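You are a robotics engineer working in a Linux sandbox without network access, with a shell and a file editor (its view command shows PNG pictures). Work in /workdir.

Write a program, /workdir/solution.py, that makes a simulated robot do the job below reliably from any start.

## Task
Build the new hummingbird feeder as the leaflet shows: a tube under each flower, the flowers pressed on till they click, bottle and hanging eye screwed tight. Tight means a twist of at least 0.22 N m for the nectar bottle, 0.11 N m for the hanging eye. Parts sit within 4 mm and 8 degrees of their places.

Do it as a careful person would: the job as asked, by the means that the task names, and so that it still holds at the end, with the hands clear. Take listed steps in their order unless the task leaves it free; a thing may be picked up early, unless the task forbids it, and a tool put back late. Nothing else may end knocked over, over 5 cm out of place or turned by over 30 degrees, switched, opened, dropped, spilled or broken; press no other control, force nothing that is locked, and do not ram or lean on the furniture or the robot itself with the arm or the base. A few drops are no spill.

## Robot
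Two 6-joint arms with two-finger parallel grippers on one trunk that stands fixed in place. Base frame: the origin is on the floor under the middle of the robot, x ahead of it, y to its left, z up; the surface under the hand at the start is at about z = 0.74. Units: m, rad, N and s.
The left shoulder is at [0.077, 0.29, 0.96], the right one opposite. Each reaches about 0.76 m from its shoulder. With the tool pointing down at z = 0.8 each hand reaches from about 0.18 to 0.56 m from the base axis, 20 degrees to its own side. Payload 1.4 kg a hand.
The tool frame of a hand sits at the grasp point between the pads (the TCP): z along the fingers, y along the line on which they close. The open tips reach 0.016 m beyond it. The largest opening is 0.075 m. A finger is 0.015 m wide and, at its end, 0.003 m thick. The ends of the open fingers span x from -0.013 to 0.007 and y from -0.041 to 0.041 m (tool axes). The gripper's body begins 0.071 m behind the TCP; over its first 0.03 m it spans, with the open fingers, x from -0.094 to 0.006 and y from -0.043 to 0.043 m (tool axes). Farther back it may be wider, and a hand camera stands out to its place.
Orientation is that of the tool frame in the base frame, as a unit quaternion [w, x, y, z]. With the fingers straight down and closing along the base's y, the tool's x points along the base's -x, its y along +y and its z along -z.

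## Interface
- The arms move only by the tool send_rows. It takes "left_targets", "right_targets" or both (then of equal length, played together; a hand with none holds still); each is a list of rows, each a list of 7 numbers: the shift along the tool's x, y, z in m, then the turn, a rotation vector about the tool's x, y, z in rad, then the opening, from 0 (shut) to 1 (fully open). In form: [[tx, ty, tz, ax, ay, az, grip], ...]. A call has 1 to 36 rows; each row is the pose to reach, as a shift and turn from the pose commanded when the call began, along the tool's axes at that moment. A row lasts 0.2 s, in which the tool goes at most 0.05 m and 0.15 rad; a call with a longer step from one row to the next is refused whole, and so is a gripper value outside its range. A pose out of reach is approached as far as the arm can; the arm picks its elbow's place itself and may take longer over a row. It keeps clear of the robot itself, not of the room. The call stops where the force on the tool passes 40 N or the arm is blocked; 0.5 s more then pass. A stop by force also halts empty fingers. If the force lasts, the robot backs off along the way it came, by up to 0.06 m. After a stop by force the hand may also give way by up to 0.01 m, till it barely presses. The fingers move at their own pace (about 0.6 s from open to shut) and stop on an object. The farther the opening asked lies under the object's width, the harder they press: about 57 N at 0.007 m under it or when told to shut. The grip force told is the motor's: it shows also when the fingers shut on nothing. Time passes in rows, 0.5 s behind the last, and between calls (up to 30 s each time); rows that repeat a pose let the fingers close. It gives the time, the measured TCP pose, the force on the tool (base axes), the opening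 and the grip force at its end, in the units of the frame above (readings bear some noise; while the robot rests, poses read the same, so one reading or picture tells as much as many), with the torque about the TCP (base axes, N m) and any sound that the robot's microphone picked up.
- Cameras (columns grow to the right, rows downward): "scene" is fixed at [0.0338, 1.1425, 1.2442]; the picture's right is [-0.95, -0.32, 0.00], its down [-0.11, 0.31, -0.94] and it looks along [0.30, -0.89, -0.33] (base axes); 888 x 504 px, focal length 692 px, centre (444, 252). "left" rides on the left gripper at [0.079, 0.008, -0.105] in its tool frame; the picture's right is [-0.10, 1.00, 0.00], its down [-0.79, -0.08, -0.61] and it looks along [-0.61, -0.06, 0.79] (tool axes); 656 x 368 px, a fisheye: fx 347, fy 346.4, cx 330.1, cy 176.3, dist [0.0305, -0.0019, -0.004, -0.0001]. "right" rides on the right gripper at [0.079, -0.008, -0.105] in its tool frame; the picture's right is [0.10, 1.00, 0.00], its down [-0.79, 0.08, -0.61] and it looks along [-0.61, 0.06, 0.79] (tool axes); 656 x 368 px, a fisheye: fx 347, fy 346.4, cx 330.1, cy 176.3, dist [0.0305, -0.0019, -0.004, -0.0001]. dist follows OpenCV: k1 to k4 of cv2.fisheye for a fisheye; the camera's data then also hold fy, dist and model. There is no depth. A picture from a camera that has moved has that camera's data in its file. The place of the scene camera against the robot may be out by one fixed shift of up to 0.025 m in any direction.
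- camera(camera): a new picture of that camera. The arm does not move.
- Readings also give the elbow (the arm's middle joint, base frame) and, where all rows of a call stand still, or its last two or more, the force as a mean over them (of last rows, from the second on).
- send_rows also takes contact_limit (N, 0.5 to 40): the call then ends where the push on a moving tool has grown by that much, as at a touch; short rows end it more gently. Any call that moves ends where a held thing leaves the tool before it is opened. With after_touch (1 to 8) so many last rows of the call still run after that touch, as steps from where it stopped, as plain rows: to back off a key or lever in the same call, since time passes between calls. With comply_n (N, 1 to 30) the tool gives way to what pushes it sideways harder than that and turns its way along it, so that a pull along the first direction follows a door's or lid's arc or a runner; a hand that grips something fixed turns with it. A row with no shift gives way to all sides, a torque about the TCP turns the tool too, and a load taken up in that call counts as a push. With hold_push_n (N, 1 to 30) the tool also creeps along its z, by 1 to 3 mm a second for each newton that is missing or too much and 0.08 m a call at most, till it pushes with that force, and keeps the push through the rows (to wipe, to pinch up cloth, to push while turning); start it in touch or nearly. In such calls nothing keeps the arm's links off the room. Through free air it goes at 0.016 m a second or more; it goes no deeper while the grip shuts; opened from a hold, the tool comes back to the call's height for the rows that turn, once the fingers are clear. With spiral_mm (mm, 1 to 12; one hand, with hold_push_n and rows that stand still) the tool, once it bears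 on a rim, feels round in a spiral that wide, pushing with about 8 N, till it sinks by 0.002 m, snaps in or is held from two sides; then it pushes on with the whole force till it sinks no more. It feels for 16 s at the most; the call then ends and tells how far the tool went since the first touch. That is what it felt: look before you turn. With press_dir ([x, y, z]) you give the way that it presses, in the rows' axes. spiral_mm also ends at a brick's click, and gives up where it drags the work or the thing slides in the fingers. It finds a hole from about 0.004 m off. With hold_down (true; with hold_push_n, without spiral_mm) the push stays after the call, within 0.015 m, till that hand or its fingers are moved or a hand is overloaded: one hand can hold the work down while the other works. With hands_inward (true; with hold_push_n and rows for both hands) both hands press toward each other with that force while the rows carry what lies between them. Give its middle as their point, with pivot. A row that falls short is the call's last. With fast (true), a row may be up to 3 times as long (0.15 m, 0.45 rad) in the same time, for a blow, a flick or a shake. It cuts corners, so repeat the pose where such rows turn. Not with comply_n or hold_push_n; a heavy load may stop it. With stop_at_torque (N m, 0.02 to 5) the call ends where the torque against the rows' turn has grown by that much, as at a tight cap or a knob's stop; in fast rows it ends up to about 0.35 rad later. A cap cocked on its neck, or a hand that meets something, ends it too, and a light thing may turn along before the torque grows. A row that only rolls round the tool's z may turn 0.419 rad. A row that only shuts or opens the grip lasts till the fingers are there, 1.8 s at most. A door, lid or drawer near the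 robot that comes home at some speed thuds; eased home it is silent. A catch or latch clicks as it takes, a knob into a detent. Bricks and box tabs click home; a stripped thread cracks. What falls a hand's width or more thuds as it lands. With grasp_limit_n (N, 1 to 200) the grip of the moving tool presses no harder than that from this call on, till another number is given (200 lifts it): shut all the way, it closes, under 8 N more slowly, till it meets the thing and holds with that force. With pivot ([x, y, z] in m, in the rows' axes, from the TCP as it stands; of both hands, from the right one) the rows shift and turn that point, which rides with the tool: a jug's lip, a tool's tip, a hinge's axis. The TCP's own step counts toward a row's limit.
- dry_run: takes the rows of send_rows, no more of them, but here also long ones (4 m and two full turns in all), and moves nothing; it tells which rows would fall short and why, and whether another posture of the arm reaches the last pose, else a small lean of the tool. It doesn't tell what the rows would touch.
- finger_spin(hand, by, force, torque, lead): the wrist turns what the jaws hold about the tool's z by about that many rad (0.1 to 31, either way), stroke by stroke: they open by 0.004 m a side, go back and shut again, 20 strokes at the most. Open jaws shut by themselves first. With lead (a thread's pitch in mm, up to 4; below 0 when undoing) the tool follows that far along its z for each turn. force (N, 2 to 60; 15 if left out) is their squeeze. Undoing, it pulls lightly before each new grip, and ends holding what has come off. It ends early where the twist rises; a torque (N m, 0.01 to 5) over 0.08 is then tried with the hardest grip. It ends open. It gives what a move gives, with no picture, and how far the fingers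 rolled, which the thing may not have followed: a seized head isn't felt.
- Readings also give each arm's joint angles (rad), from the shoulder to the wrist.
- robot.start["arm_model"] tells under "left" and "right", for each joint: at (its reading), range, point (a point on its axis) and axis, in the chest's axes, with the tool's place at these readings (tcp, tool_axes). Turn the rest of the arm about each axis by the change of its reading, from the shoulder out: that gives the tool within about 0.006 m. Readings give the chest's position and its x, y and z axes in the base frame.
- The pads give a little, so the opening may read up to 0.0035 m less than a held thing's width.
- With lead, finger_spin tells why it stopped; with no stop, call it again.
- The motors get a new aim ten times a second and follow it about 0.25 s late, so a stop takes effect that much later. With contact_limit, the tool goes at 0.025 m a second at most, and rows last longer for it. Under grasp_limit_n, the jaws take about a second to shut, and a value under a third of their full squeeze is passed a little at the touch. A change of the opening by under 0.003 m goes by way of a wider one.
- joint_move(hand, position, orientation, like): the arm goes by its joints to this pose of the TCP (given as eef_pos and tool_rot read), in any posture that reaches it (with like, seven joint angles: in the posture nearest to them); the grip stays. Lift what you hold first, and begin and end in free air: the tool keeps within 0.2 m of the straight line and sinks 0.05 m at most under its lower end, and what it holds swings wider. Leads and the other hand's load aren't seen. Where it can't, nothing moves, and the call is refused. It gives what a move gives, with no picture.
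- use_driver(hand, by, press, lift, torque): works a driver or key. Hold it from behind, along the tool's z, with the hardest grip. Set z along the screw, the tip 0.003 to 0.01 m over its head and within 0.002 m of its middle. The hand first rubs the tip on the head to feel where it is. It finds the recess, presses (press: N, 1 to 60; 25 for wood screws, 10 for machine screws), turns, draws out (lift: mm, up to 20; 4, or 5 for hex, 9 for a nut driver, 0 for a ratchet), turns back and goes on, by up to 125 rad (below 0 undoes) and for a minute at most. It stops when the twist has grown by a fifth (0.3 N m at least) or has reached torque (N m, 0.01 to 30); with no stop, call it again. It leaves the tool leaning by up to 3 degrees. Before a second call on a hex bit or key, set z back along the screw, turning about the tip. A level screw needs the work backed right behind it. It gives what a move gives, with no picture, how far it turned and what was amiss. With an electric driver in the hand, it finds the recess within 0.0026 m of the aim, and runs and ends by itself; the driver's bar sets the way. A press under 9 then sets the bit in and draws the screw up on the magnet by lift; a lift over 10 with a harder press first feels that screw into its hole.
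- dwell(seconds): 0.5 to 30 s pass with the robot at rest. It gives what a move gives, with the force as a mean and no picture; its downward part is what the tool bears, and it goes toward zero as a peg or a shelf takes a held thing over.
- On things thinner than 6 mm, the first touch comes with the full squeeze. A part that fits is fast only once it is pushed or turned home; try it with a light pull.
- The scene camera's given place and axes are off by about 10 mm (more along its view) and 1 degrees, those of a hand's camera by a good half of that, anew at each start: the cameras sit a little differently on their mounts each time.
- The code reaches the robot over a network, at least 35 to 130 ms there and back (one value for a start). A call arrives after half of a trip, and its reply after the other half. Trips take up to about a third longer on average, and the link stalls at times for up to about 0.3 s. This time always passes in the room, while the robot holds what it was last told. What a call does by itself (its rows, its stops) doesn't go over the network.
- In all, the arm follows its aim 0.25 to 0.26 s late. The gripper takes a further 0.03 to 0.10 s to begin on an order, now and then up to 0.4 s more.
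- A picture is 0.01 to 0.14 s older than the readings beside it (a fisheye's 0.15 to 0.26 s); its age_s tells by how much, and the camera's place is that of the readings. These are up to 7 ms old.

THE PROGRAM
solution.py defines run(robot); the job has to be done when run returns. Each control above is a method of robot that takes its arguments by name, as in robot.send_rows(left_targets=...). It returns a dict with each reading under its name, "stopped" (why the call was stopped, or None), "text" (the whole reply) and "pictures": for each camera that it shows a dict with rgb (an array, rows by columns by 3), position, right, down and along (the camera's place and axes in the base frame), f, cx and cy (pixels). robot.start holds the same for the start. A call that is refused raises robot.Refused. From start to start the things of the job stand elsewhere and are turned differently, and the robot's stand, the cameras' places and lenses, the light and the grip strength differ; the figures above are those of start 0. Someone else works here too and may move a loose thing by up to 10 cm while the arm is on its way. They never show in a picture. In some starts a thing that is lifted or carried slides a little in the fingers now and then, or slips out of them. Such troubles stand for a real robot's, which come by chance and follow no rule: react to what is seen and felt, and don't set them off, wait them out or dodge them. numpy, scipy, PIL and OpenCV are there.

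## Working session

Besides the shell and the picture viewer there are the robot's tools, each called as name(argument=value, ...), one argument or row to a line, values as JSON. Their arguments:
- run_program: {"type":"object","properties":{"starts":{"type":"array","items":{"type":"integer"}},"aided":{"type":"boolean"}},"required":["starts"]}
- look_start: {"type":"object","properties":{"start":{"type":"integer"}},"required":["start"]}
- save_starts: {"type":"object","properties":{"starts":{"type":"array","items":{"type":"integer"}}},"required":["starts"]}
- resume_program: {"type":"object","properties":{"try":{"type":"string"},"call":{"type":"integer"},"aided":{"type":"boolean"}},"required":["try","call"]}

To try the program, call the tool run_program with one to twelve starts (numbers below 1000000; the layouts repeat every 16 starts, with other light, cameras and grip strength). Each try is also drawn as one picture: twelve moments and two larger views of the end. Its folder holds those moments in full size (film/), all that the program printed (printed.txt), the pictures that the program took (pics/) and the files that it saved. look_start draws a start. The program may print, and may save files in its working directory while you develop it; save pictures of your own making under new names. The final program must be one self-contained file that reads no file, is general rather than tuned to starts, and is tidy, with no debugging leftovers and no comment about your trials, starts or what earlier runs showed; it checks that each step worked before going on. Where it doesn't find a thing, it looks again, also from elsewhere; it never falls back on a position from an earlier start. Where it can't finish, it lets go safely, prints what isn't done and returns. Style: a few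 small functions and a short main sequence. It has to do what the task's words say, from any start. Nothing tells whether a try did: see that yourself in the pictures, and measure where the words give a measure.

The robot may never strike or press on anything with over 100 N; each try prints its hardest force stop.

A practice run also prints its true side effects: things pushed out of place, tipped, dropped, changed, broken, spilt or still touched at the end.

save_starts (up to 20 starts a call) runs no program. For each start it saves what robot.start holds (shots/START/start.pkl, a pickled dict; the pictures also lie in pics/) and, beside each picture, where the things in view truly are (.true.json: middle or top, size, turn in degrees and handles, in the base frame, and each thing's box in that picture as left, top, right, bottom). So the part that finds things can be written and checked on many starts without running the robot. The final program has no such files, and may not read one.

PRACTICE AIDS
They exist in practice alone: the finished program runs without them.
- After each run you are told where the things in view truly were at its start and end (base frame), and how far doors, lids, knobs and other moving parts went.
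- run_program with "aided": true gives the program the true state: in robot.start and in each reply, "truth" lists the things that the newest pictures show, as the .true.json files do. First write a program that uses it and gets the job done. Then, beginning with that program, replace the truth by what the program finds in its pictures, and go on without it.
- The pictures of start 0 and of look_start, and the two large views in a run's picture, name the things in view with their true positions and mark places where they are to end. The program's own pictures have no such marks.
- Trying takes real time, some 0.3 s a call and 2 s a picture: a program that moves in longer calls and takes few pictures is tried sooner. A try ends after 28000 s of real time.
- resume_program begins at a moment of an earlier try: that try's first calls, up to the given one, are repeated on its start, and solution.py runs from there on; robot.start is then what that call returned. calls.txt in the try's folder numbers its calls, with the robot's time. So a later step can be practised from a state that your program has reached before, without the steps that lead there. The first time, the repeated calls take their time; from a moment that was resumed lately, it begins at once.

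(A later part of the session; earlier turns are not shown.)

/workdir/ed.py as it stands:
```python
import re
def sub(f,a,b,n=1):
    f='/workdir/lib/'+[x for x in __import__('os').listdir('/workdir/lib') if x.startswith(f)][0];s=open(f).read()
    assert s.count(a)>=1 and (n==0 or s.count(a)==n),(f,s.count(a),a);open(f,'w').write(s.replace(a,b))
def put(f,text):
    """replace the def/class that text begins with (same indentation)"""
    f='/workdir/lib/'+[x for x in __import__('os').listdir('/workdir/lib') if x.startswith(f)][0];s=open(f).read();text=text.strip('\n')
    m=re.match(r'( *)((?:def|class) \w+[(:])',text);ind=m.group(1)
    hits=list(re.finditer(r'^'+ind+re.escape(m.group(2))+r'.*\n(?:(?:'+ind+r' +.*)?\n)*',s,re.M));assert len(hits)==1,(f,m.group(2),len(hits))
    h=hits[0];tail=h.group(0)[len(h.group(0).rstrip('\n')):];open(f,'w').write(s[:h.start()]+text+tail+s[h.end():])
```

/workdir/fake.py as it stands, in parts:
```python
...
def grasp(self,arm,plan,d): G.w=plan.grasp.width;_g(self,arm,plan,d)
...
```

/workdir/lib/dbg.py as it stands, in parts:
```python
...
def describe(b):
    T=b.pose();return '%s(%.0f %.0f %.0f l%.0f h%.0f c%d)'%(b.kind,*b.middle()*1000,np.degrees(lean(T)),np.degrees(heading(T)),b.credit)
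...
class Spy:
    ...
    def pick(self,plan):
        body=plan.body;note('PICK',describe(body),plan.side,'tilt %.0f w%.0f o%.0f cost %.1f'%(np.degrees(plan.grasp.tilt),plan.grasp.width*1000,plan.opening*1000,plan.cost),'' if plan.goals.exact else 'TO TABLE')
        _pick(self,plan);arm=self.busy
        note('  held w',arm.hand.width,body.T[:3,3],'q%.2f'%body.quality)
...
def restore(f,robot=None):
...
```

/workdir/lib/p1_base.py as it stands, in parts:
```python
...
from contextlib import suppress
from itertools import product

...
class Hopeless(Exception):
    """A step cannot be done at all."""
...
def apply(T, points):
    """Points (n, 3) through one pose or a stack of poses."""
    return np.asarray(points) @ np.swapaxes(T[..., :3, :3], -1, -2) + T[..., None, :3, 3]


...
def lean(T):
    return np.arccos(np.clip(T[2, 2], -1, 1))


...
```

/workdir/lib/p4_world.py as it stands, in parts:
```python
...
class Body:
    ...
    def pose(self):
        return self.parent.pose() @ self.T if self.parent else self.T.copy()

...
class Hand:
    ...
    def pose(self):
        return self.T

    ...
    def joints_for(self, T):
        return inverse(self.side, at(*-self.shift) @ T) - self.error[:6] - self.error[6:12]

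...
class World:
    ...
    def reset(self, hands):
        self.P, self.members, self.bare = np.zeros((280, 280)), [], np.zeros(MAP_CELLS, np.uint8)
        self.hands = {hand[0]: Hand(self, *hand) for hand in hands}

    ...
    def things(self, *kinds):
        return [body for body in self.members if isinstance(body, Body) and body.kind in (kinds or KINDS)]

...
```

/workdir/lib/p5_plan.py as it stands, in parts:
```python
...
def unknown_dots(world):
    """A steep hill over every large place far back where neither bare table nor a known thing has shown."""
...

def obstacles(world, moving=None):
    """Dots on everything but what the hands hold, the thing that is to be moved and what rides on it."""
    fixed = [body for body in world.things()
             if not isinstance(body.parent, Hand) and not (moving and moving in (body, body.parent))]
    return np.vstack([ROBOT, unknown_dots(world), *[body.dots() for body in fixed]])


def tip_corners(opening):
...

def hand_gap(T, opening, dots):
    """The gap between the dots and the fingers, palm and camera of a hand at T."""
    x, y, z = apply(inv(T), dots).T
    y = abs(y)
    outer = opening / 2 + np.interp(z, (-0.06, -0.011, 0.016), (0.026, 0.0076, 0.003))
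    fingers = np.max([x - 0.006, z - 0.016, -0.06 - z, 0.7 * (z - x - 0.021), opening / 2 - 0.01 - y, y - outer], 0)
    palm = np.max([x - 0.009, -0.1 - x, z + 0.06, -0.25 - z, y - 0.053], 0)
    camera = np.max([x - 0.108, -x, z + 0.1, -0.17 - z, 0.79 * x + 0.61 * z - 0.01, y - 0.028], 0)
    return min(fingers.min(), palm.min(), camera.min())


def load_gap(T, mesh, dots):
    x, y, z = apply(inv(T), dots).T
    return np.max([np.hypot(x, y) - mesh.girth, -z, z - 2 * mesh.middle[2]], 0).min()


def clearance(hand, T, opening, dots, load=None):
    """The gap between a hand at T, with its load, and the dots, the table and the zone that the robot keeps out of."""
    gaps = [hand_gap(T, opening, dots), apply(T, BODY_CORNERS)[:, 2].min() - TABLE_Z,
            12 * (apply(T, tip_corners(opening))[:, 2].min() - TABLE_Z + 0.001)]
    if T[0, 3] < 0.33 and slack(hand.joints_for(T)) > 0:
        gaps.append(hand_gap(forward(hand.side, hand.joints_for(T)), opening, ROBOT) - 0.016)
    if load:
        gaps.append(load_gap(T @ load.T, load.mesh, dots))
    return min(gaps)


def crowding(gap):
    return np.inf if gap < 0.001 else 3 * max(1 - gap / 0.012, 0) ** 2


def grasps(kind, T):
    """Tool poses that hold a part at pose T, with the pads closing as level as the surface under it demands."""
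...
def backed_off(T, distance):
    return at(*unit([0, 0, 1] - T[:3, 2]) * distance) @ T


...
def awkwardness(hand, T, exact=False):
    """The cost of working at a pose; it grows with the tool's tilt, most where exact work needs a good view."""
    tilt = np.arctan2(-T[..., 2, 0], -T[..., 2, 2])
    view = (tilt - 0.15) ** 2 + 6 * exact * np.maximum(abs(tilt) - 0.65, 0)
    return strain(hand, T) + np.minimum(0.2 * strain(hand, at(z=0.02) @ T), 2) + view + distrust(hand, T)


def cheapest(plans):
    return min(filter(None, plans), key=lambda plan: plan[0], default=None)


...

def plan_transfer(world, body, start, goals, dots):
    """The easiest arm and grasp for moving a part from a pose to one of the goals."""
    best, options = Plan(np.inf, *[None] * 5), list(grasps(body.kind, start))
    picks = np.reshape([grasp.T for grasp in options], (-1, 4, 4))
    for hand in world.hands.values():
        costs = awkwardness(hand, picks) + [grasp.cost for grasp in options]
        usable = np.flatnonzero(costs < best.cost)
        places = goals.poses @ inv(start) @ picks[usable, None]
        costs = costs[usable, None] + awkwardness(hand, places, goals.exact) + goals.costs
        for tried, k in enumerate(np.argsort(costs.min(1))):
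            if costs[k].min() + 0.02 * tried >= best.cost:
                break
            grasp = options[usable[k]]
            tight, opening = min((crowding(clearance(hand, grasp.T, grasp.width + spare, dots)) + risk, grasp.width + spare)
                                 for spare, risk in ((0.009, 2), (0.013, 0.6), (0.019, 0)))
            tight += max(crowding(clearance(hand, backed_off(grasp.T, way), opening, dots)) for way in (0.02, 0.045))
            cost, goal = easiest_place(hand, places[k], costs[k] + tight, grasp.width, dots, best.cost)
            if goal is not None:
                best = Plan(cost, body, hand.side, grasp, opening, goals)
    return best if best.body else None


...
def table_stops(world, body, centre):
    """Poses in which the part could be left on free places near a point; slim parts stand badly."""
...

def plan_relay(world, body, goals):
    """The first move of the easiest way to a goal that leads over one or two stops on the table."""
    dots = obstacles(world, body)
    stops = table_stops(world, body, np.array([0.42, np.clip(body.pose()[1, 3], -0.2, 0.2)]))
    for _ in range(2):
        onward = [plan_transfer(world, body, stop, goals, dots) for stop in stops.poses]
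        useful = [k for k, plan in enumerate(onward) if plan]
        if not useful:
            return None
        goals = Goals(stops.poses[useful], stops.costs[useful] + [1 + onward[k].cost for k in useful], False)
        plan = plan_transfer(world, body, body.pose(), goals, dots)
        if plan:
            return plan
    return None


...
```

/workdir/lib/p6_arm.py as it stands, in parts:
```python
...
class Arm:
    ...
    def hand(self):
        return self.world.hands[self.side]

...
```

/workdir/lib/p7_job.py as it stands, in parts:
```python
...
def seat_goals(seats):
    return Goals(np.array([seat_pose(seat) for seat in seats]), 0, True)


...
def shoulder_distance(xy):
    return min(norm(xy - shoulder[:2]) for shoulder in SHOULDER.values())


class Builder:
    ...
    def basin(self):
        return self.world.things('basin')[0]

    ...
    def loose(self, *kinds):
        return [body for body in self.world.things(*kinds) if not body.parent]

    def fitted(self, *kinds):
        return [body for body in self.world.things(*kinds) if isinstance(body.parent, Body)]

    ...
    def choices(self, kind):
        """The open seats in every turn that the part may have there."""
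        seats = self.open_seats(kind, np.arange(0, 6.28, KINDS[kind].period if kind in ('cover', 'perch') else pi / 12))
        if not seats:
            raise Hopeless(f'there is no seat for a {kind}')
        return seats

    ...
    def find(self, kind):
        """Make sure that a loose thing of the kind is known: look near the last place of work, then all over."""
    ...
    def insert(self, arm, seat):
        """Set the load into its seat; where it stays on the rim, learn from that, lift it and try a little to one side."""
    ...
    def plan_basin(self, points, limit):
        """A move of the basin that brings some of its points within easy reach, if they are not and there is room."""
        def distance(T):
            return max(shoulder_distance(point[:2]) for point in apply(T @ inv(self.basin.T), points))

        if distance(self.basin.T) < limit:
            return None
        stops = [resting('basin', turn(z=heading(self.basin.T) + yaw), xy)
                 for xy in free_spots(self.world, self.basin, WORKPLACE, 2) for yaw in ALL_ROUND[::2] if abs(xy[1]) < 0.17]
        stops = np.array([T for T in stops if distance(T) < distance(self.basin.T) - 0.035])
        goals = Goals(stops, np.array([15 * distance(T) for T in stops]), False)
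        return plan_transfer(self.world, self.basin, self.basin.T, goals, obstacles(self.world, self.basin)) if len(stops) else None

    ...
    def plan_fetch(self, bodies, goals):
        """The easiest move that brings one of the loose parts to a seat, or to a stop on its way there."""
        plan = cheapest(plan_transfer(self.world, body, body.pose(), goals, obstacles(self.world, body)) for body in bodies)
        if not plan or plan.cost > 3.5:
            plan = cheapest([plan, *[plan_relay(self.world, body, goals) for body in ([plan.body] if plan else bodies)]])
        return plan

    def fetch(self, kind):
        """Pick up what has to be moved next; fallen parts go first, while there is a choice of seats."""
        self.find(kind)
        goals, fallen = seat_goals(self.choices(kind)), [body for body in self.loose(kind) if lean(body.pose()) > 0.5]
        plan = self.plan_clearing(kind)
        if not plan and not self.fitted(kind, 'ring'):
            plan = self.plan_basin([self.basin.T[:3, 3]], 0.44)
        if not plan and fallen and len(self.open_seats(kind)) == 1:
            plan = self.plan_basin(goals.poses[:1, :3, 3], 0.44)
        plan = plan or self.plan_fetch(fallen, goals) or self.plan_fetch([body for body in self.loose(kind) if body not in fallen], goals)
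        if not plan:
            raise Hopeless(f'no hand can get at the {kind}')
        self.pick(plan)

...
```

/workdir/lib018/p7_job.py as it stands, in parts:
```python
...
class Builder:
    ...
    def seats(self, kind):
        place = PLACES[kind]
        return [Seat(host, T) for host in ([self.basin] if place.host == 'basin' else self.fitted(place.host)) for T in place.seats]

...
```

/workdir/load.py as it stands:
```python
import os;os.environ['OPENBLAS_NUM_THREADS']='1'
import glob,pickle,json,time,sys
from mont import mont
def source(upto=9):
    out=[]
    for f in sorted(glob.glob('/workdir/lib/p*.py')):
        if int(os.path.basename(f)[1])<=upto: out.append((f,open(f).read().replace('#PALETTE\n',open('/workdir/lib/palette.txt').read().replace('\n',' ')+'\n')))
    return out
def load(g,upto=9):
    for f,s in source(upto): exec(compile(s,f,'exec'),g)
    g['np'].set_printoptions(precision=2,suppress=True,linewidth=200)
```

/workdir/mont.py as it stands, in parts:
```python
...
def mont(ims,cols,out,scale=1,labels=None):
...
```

```bash
cd /workdir; python - <<'E'
import sys;sys.path.insert(0,'/workdir')
from ed import *
put('p5','''
def obstacles(world, moving=None):
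    """Dots on everything but what the hands hold, the thing that is to be moved and what rides on it."""
    fixed = [body for body in world.things()
             if not isinstance(body.parent, Hand) and not (moving and moving in (body, body.parent))]
    return np.vstack([ROBOT, unknown_dots(world), *[body.dots() for body in fixed]]).astype('f', order='F')
''')
put('p5','''
def hand_gap(T, opening, dots):
    """The gap between the dots and the fingers, palm and camera of a hand at T, as far as it matters."""
    x, y, z = seen_from(T, dots)
    near = (abs(y) < 0.09) & (z < 0.04) & (z - x < 0.055) & ((x < 0.035) | (z < -0.07))
    x, y, z = x[near], abs(y[near]), z[near]
    outer = opening / 2 + np.maximum(0.0057 - 0.17 * z, 0.0035 - 0.375 * z)
    fingers = x - 0.006, z - 0.016, -0.06 - z, 0.7 * (z - x - 0.021), opening / 2 - 0.01 - y, y - outer
    palm = x - 0.009, -0.1 - x, z + 0.06, -0.25 - z, y - 0.053
    camera = x - 0.108, -x, z + 0.1, -0.17 - z, 0.79 * x + 0.61 * z - 0.01, y - 0.028
    return min(reduce(np.maximum, sides).min(initial=0.04) for sides in (fingers, palm, camera))
''')
sub('p5',"def hand_gap(","""def seen_from(T, dots):
    return T[:3, :3].T.astype('f') @ dots.T - (T[:3, 3] @ T[:3, :3]).astype('f')[:, None]


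def hand_gap(""")
sub('p5',"    x, y, z = apply(inv(T), dots).T\n","    x, y, z = seen_from(T, dots)\n")
sub('p1',"from itertools","from functools import reduce\nfrom itertools")
sub('p5',"""            tight, opening = min((crowding(clearance(hand, grasp.T, grasp.width + spare, dots)) + risk, grasp.width + spare)
                                 for spare, risk in ((0.009, 2), (0.013, 0.6), (0.019, 0)))
            tight += max(crowding(clearance(hand, backed_off(grasp.T, way), opening, dots)) for way in (0.02, 0.045))
""","""            tight, opening = approach(hand, grasp, dots)
""")
sub('p5',"def plan_transfer(",'''def approach(hand, grasp, dots):
    """The cost of getting the fingers round a part among its neighbours, and the best opening for it."""
    best = np.inf, None
    for spare, risk in ((0.019, 0), (0.013, 0.6), (0.009, 2), (0.006, 4)):
        if risk < best[0]:
            gap = clearance(hand, grasp.T, grasp.width + spare, dots)
            best = cheapest([best, (crowding(gap) + risk, grasp.width + spare)])
            if gap < -spare / 2:
                break
    if best[1] is None:
        return best
    return best[0] + max(crowding(clearance(hand, backed_off(grasp.T, way), best[1], dots)) for way in (0.02, 0.045)), best[1]


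def plan_transfer(''')
sub('p5',"gaps = [hand_gap(T, opening, dots), apply","gaps = [hand_gap(T, opening, dots) + hand.world.leeway, apply")
sub('p4',"        self.hands = {hand[0]","        self.leeway = 0.0\n        self.hands = {hand[0]")
put('p5','''
def plan_relay(world, body, goals):
    """The first move of the easiest way to a goal that leads over one or two stops on the table."""
    dots, start = obstacles(world, body), body.pose()
    stops = table_stops(world, body, np.array([0.42, np.clip(start[1, 3], -0.2, 0.2)]))
    for _ in range(2 if plan_transfer(world, body, start, Goals(start[None], 0, False), dots) else 0):
        onward = [plan_transfer(world, body, stop, goals, dots) for stop in stops.poses]
        useful = [k for k, plan in enumerate(onward) if plan]
        goals = Goals(stops.poses[useful], stops.costs[useful] + [1 + onward[k].cost for k in useful], False)
        plan = plan_transfer(world, body, start, goals, dots)
        if plan or not useful:
            return plan
    return None
''')
sub('p5',"    for hand in world.hands.values():\n        costs = awk","    for hand in world.hands.values() if len(picks) and len(goals.poses) else ():\n        costs = awk")
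sub('p7',"obstacles(self.world, self.basin)) if len(stops) else None","obstacles(self.world, self.basin))")
put('p7','''
    def plan_clearing(self, bodies, kinds, gap):
        """A move that takes away a loose part of those kinds which is nearer than the gap to one of the bodies."""
        def distance(other):
            return min((load_gap(other.pose(), other.mesh, body.dots()) for body in bodies if body is not other), default=1)

        for other in sorted(self.loose(*kinds), key=distance):
            if distance(other) < gap:
                stops = table_stops(self.world, other, np.array([0.4, 0.3 * np.sign(other.T[1, 3])]))
                stops = stops._replace(costs=stops.costs + 3 * (1 - stops.poses[:, 2, 2]))
                plan = plan_transfer(self.world, other, other.T, stops, obstacles(self.world, other))
                if plan:
                    return plan
        return None
''')
put('p7','''
    def fetch(self, kind):
        """Pick up what has to be moved next."""
        self.find(kind)
        for self.world.leeway in (0, 0.004):
            plan = next(filter(None, self.plans(kind)), None)
            if plan:
                return self.pick(plan)
        raise Hopeless(f'no hand can get at the {kind}')
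''')
sub('p7',"    def fetch(self",'''    def plans(self, kind):
        """Moves that would help, the most urgent first; fallen parts go before the others, while there is a choice of seats."""
        goals, parts = seat_goals(self.choices(kind)), self.loose(kind)
        fallen = [body for body in parts if lean(body.T) > 0.5]
        yield self.plan_clearing(parts, ['bottle'], 0.002)
        if not self.fitted(kind, 'ring'):
            yield self.plan_basin([self.basin.T[:3, 3]], 0.44)
        yield self.plan_fetch(fallen, goals)
        yield self.plan_clearing(fallen, PLACES, 0.015)
        yield self.plan_fetch([body for body in parts if body not in fallen], goals)
        yield self.plan_basin(goals.poses[:1, :3, 3], 0.4)
        yield self.plan_clearing(parts, HOLDS, 0.025)

    def fetch(self''')
E
for s in 43; do python fake.py "018_start$s/state*survey*" | cut -c1-130; done
```

```text
20 t0 PICK cover(414 122 751 l0 h11 c2) left tilt 21 w38 o57 cost 0.2 
27 t1 FIT [422.4 -114.7] left tilt 21 r547 q3 0.98 q5 0.0 q6 0.1
36 t1 PICK flower(253 -62 749 l0 h74 c2) right tilt -7 w30 o49 cost 0.6 TO TABLE
43 t1 SET [380.0 -300.0] lean 0 right tilt -7 r320 q3 1.75 q5 -0.0 q6 -0.1
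49 t1 PICK tube(280 -58 746 l82 h-99 c2) right tilt 42 w14 o33 cost 3.2 
55 t1 FIT [447.2 -71.3] right tilt -40 r450 q3 1.04 q5 -0.7 q6 1.2
63 t1 PICK tube(225 -293 756 l0 h-1 c2) right tilt -7 w14 o33 cost 0.2 
69 t2 FIT [428.0 -164.4] right tilt -7 r392 q3 1.26 q5 -0.0 q6 -0.0
77 t2 PICK tube(224 131 756 l0 h0 c2) right tilt -7 w14 o33 cost 0.3 
83 t2 FIT [388.8 -77.8] right tilt -7 r397 q3 1.23 q5 -0.1 q6 0.1
91 t3 PICK tube(230 -121 756 l0 h1 c2) right tilt 7 w14 o33 cost 0.4 
97 t3 FIT [376.9 -135.3] right tilt 7 r355 q3 1.85 q5 -0.0 q6 0.0
105 t3 PICK tube(191 -79 756 l0 h-0 c2) right tilt -7 w14 o33 cost 1.1 
111 t3 FIT [471.4 -124.8] right tilt -7 r447 q3 0.95 q5 -0.1 q6 0.8
119 t3 PICK flower(386 -417 749 l0 h17 c2) right tilt 7 w30 o49 cost 0.0 
125 t3 FIT [428.0 -164.4] right tilt 7 r390 q3 1.64 q5 -0.0 q6 -0.0
133 t3 PICK flower(380 -300 749 l0 h96 c2) right tilt 7 w30 o49 cost 0.0 
139 t3 FIT [447.2 -71.3] right tilt 7 r448 q3 1.25 q5 -0.0 q6 0.0
147 t4 PICK flower(567 -340 749 l0 h17 c2) right tilt 14 w30 o49 cost 0.1 
153 t4 FIT [376.9 -135.3] right tilt 14 r355 q3 1.99 q5 -0.0 q6 -0.0
161 t4 PICK flower(532 -516 749 l0 h34 c2) right tilt 14 w30 o49 cost 0.1 
167 t4 FIT [471.4 -124.8] right tilt 14 r445 q3 1.49 q5 -0.0 q6 0.0
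175 t4 PICK flower(292 -275 749 l0 h-12 c2) right tilt 7 w30 o49 cost 0.2 
181 t4 FIT [388.8 -77.8] right tilt 7 r395 q3 1.62 q5 -0.1 q6 -0.1
189 t4 PICK perch(304 -528 765 l0 h92 c2) right tilt 14 w56 o75 cost 0.1 
195 t4 FIT [473.9 -24.4] right tilt 14 r495 q3 1.10 q5 -0.2 q6 -0.5
203 t4 PICK perch(302 -482 765 l0 h92 c2) right tilt 14 w56 o75 cost 0.1 
209 t4 FIT [524.2 -135.7] right tilt 14 r490 q3 1.13 q5 0.1 q6 0.5
217 t4 PICK perch(300 -437 765 l0 h92 c2) right tilt 7 w56 o75 cost 0.4 
223 t4 FIT [352.5 -37.9] right tilt 7 r393 q3 1.72 q5 0.1 q6 1.5
231 t4 PICK perch(297 -345 765 l0 h92 c2) right tilt 7 w8 o27 cost 0.8 
237 t4 FIT [433.9 -218.0] right tilt 7 r381 q3 1.70 q5 -0.0 q6 0.1
245 t4 PICK perch(298 -391 765 l0 h92 c2) right tilt 7 w8 o27 cost 1.1 
251 t4 FIT [327.8 -157.5] right tilt 7 r303 q3 2.16 q5 -0.2 q6 -1.4
259 t5 PICK ring(372 327 743 l0 h2 c2) left tilt 21 w36 o55 cost 0.5 
266 t5 FIT [422.4 -114.8] left tilt 21 r548 q3 0.94 q5 0.1 q6 0.1
274 t5 PICK basin(422 -115 773 l0 h60 c2) right tilt 14 w18 o37 cost 0.5 TO TABLE
281 t5 SET [520.0 -120.0] lean 0 right tilt 14 r491 q3 1.12 q5 -0.1 q6 -0.1
287 t5 PICK bottle(347 -216 766 l89 h-177 c2) right tilt 21 w56 o75 cost 3.1 TO TABLE
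293 t7 SET [365.0 -240.0] lean 0 right tilt -68 r308 q3 2.01 q5 1.1 q6 -1.0
299 t7 PICK bottle(365 -240 807 l0 h120 c2) right tilt 14 w56 o75 cost 0.0 
305 t7 FIT [520.0 -120.0] right tilt 14 r491 q3 0.90 q5 -0.0 q6 0.1
379 t8 PICK moat(567 344 753 l0 h-2 c2) left tilt 42 w52 o70 cost 1.4 
386 t8 FIT [520.0 -120.0] left tilt 42 r617 q3 0.82 q5 0.0 q6 -0.0
394 t8 PICK eye(210 -578 762 l0 h61 c2) right tilt 28 w5 o24 cost 0.4 
401 t8 FIT [520.0 -120.0] right tilt 28 r490 q3 1.14 q5 0.0 q6 0.1
508 t9 END missing {}
```

```bash
cd /workdir; python - <<'E'
import sys;sys.path.insert(0,'/workdir')
from ed import *
sub('p7',"np.array([0.4, 0.3 * np.sign(other.T[1, 3])]))","WORKPLACE + (other is not self.basin) * np.array([0.05, 0.3 * np.sign(other.T[1, 3])]))")
E
cat > fk.sh <<'E'
# compact offline plan listing
for s in "$@"; do echo "== $s"; python fake.py "${RUN:-018}_start$s/state*survey*" 2>&1 | awk '/PICK/{k=$3;sub(/\(.*/,"",k);c=$0;sub(/.*cost /,"",c); if(c+0>1.6||/TABLE/||(k=="perch"&&/w8/)){print;p=1}else p=0;next} /FIT/{if(p)print;next} {print}' | cut -c1-120; done
E
(sh fk.sh 32 33 34 35 36 > /tmp/a.txt & sh fk.sh 38 39 40 41 42 45 > /tmp/b.txt; wait); cat /tmp/a.txt /tmp/b.txt
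```

```text
== 32
20 t0 PICK basin(440 -65 773 l0 h42 c2) right tilt 7 w18 o37 cost 6.0 TO TABLE
26 t1 SET [380.0 -60.0] lean 0 right tilt 7 r398 q3 1.53 q5 0.0 q6 0.1
468 t5 END missing {}
== 33
20 t0 PICK basin(505 -5 773 l0 h-2 c2) left tilt 21 w18 o37 cost 7.5 TO TABLE
27 t1 SET [475.0 -30.0] lean 0 left tilt 21 r527 q3 1.02 q5 -0.0 q6 -0.1
120 t2 PICK basin(475 -30 772 l0 h-2 c2) right tilt 14 w18 o37 cost 6.2 TO TABLE
127 t2 SET [375.0 40.0] lean 0 right tilt 14 r461 q3 1.37 q5 -0.0 q6 -0.0
486 t5 END missing {}
== 34
94 t2 PICK tube(401 245 756 l0 h-1 c2) left tilt 35 w14 o33 cost 2.0 
100 t2 FIT [518.7 -63.3] left tilt 35 r580 q3 1.18 q5 -0.2 q6 -0.2
108 t2 PICK basin(501 -17 773 l0 h3 c2) left tilt 21 w18 o37 cost 6.7 TO TABLE
114 t2 SET [395.0 -15.0] lean 0 left tilt 21 r456 q3 1.63 q5 -0.1 q6 -0.0
149 t2 PICK flower(281 -347 749 l0 h33 c2) right tilt 7 w30 o49 cost 1.9 
155 t3 FIT [412.7 -61.8] right tilt 7 r424 q3 1.39 q5 -0.0 q6 -0.0
163 t3 PICK basin(395 -15 772 l0 h3 c2) left tilt 14 w18 o37 cost 5.5 TO TABLE
170 t3 SET [385.0 -80.0] lean 0 left tilt 14 r498 q3 1.05 q5 0.1 q6 0.9
176 t3 PICK flower(510 -487 749 l0 h-10 c2) right tilt 14 w30 o49 cost 1.9 
183 t4 FIT [420.2 -115.5] right tilt 14 r402 q3 1.70 q5 -0.0 q6 -0.0
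289 t4 PICK bottle(608 -94 767 l90 h84 c2) right tilt 35 w56 o75 cost 4.7 TO TABLE
295 t5 SET [455.0 -192.8] lean 90 right tilt 35 r397 q3 1.53 q5 0.6 q6 1.9
301 t6 PICK bottle(455 -260 767 l90 h-90 c2) right tilt 54 w56 o75 cost 2.1 
307 t6 FIT [385.0 -80.0] right tilt -36 r393 q3 1.41 q5 0.6 q6 -1.1
502 t8 END missing {}
== 35
151 t2 PICK flower(407 -365 749 l0 h74 c2) right tilt 49 w30 o49 cost 2.8 
157 t2 FIT [543.4 123.3] right tilt 49 r636 q3 0.87 q5 -0.2 q6 -0.2
165 t2 PICK basin(532 75 773 l0 h5 c2) left tilt 21 w18 o37 cost 7.5 TO TABLE
172 t2 SET [550.0 155.0] lean 0 left tilt 21 r510 q3 0.89 q5 -0.3 q6 -1.2
178 t2 HOPELESS flower no hand can get at the flower
179 t3 END missing {'flower': np.int64(1), 'perch': 5, 'ring': 1, 'bottle': 1, 'moat': 1, 'eye': 1}
== 36
80 t1 PICK tube(655 -44 756 l0 h-1 c2) right tilt 42 w14 o33 cost 2.0 
87 t1 FIT [536.8 -125.0] right tilt 42 r502 q3 1.86 q5 0.2 q6 0.2
95 t1 PICK tube(716 123 756 l0 h-0 c2) left tilt 52 w14 o33 cost 3.8 
102 t3 FIT [508.8 -176.7] left tilt 52 r648 q3 1.25 q5 0.3 q6 0.2
110 t3 PICK basin(487 -132 773 l0 h8 c2) right tilt 7 w18 o37 cost 5.8 TO TABLE
117 t4 SET [400.0 -110.0] lean 0 right tilt 7 r388 q3 1.67 q5 0.0 q6 0.2
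179 t4 HOPELESS flower no hand can get at the flower
180 t4 END missing {'flower': np.int64(1), 'perch': 5, 'ring': 1, 'bottle': 1, 'moat': 1, 'eye': 1}
== 38
251 t3 PICK ring(237 388 743 l0 h-4 c2) left tilt -7 w36 o55 cost 1.9 
258 t3 FIT [460.3 49.7] left tilt -7 r472 q3 0.93 q5 0.1 q6 -1.0
266 t3 PICK bottle(605 -189 797 l44 h-1 c2) right tilt 21 w56 o75 cost 2.5 TO TABLE
273 t5 SET [400.0 -140.0] lean 0 right tilt 65 r368 q3 2.72 q5 0.6 q6 0.4
487 t7 END missing {}
== 39
137 t2 HOPELESS tube no tube is to be seen
138 t2 END missing {'tube': np.int64(1), 'flower': 5, 'perch': 5, 'ring': 1, 'bottle': 1, 'moat': 1, 'eye': 1}
== 40
149 t5 PICK flower(192 -23 749 l0 h15 c2) left tilt -21 w31 o50 cost 3.2 
156 t6 FIT [303.8 58.7] left tilt -21 r344 q3 1.33 q5 0.2 q6 -0.4
164 t6 PICK basin(348 36 773 l0 h9 c2) left tilt 7 w18 o37 cost 5.7 TO TABLE
170 t6 SET [350.0 5.0] lean 0 left tilt 7 r413 q3 1.55 q5 -0.1 q6 -1.1
176 t6 PICK flower(207 -183 749 l0 h42 c2) left tilt 49 w30 o49 cost 5.4 
182 t9 FIT [318.4 43.8] left tilt 49 r358 q3 2.57 q5 0.4 q6 0.5
403 t12 HOPELESS eye no eye is to be seen
404 t12 END missing {'eye': 1}
== 41
106 t2 PICK basin(436 20 773 l0 h3 c2) left tilt 7 w18 o37 cost 6.4 TO TABLE
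112 t2 SET [410.0 60.0] lean 0 left tilt 7 r423 q3 1.38 q5 0.0 q6 0.1
410 t5 HOPELESS eye no eye is to be seen
411 t5 END missing {'eye': 1}
== 42
36 t1 PICK tube(652 302 747 l79 h53 c2) left tilt 42 w14 o33 cost 6.1 TO TABLE
42 t6 SET [442.1 196.3] lean 90 left tilt 31 r402 q3 1.83 q5 -0.5 q6 -1.3
48 t7 PICK tube(450 210 746 l90 h60 c2) left tilt -35 w14 o33 cost 3.5 
54 t12 FIT [436.2 -119.5] left tilt 55 r555 q3 1.56 q5 -0.7 q6 -0.6
339 t15 HOPELESS moat no hand can get at the moat
340 t15 END missing {'moat': 1, 'eye': 1}
== 45
179 t3 PICK bottle(351 -360 806 l38 h-149 c2) right tilt 35 w56 o75 cost 0.6 TO TABLE
185 t3 SET [480.0 -255.0] lean 0 right tilt -3 r424 q3 1.01 q5 -0.0 q6 0.1
470 t5 END missing {}
```

```bash
cd /workdir; cat > d2.py <<'E'
from fake import *
def top(b):
    w=b.world;im=np.dstack([w.bare*90+60]*3).astype(np.uint8);S=2
    U=unknown_dots(w);c=((U[:,:2]-MAP_CORNER)/CELL).round().astype(int)
    for (i,j),z in zip(c,U[:,2]): im[i,j:j+3]=(0,0,min(255,100+(z-.74)*1500))
    im=cv2.resize(im,None,fx=S,fy=S,interpolation=cv2.INTER_NEAREST)
    col=dict(basin=(255,255,255),cover=(60,60,255),tube=(255,0,255),flower=(0,255,255),perch=(0,200,0),ring=(0,0,0),bottle=(255,255,0),moat=(255,0,0),eye=(0,140,255))
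    for x in sorted(w.things(),key=lambda x:x.kind not in WOODEN):
        c=((x.dots()[:,:2]-MAP_CORNER)/CELL*S).round().astype(int);im[c[:,0].clip(0,339),c[:,1].clip(0,639)]=col.get(x.kind,(100,170,220))
    return im[::-1,::-1][20:,40:-40].copy()
def why(b,kind):
    w=b.world
    for body in b.loose(kind):
        if shoulder_distance(body.T[:2,3])<.6: continue
        print(describe(body),'r%.3f'%shoulder_distance(body.T[:2,3]));rows=[]
        for g in grasps(kind,body.T):
            for h in w.hands.values():
                a=awkwardness(h,g.T)
                if a<99:
                    gaps={x.kind:hand_gap(g.T,g.width+.013,x.dots()) for x in sorted(w.things(),key=lambda x:-norm(x.pose()[:2,3]-body.T[:2,3])) if x is not body};gaps['hill']=hand_gap(g.T,g.width+.013,unknown_dots(w));gaps['table']=apply(g.T,BODY_CORNERS)[:,2].min()-TABLE_Z
                    k=min(gaps,key=gaps.get);rows.append((gaps[k],k,h.side,np.degrees(g.tilt),a,h.joints_for(g.T)))
        for r in sorted(rows,key=lambda r:-r[0])[:3]: print('   %.3f %s %s %.0f %.1f'%r[:5],r[5])
if __name__=='__main__':
    ims=[]
    for s,k in ((35,'flower'),(36,'flower'),(42,'moat'),(34,'bottle')):
        b=restore('018_start%d/state*survey*'%s,Rb);ims.append(top(b));print(s);why(b,k)
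    mont(ims,2,'/workdir/v/m.png',1,['35','36','42','34'])
E
python d2.py
```

```text
35
flower(693 88 749 l0 h53 c2) r0.667
   -0.002 basin left 49 1.0 [-0.26  1.39  0.64  0.33  0.28  0.2 ]
   -0.004 cover left 56 1.3 [-0.19  1.46  0.56  0.32  0.61  0.43]
   -0.006 basin left 54 1.5 [-0.43  1.5   0.46  0.41 -0.58 -0.53]
36
flower(758 -449 749 l0 h13 c2) r0.713
   -0.012 board right 56 1.5 [-0.17  1.52  0.46  0.18  0.18  0.17]
   -0.012 board right 56 1.4 [-0.23  1.5   0.5   0.15 -0.13 -0.04]
flower(703 -280 749 l0 h52 c2) r0.643
   0.023 board right 42 1.0 [-0.05  1.38  0.56  0.56 -0.41 -0.46]
   0.018 flower right 42 0.4 [-0.    1.25  0.85  0.32 -0.19 -0.17]
   0.017 flower right 42 0.3 [0.04 1.23 0.9  0.27 0.05 0.1 ]
42
moat(766 160 753 l0 h-7 c2) r0.720
34
```

View /workdir/v/m.png

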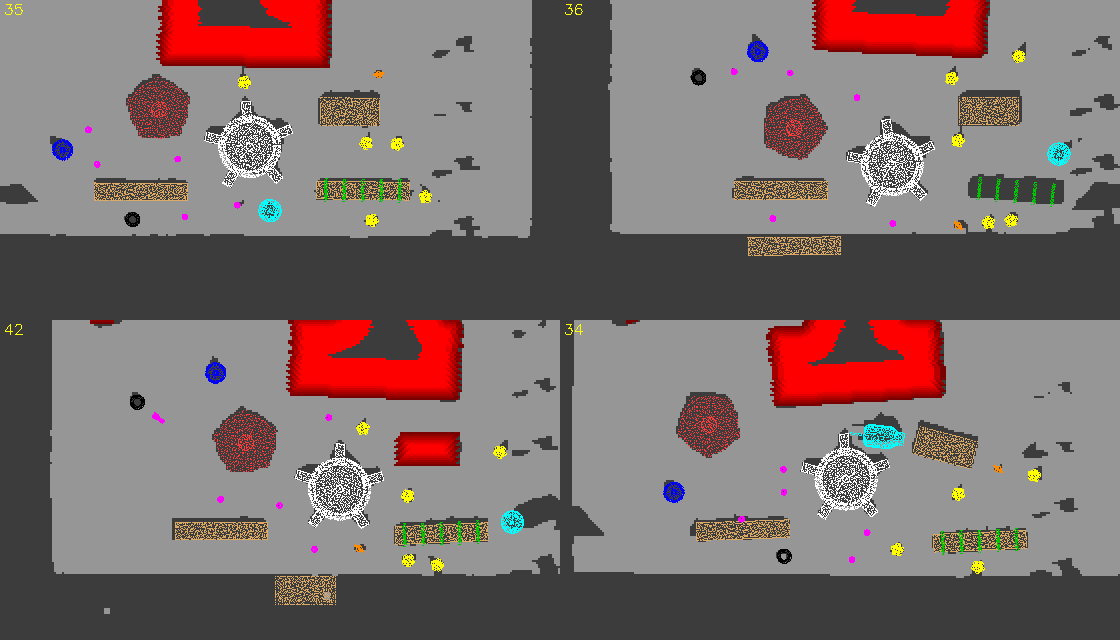

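```bash
cd /workdir && ls && wc -l lib/*.py && cat lib/p1.py lib/p2.py
```

```text
__pycache__
c0.py
carve.py
d1.py
d2.py
dev_dither.py
dev_exp.py
dev_full.py
di.py
di2.py
e.py
ed.py
err.pkl
f1.pkl
fake.py
finger.pkl
fit1.py
fitfinger.py
fitlib.py
fk.sh
fl.py
fq.py
fr.py
fr2.py
fr3.py
k0.py
kp.py
lay.py
lib
lib018
load.py
m1.py
m2.py
mont.py
mv.py
pal0.py
pal1.py
par.pkl
ph.py
pics
rec.pkl
rec0.pkl
roc.py
roc2.py
runs
s1.py
s2.py
s3.py
s4.py
s5.py
s6.py
s7.py
sc.py
shapefit.py
shots
solution.py
src
stall.py
start0
t1.py
t2.py
t3.py
tab.py
top.log
tr.py
v
view.py
zb.py
   92 lib/dbg.py
  150 lib/p1_base.py
  150 lib/p2_shapes.py
  180 lib/p3_camera.py
  375 lib/p4_world.py
  302 lib/p5_plan.py
  142 lib/p6_arm.py
  501 lib/p7_job.py
 1892 totalcat: lib/p1.py: No such file or directory
cat: lib/p2.py: No such file or directory
```

```bash
cd /workdir && cat lib/p3.py
```

```text
cat: lib/p3.py: No such file or directory
```

```bash
cd /workdir && cat lib/p4.py
```

```text
cat: lib/p4.py: No such file or directory
```

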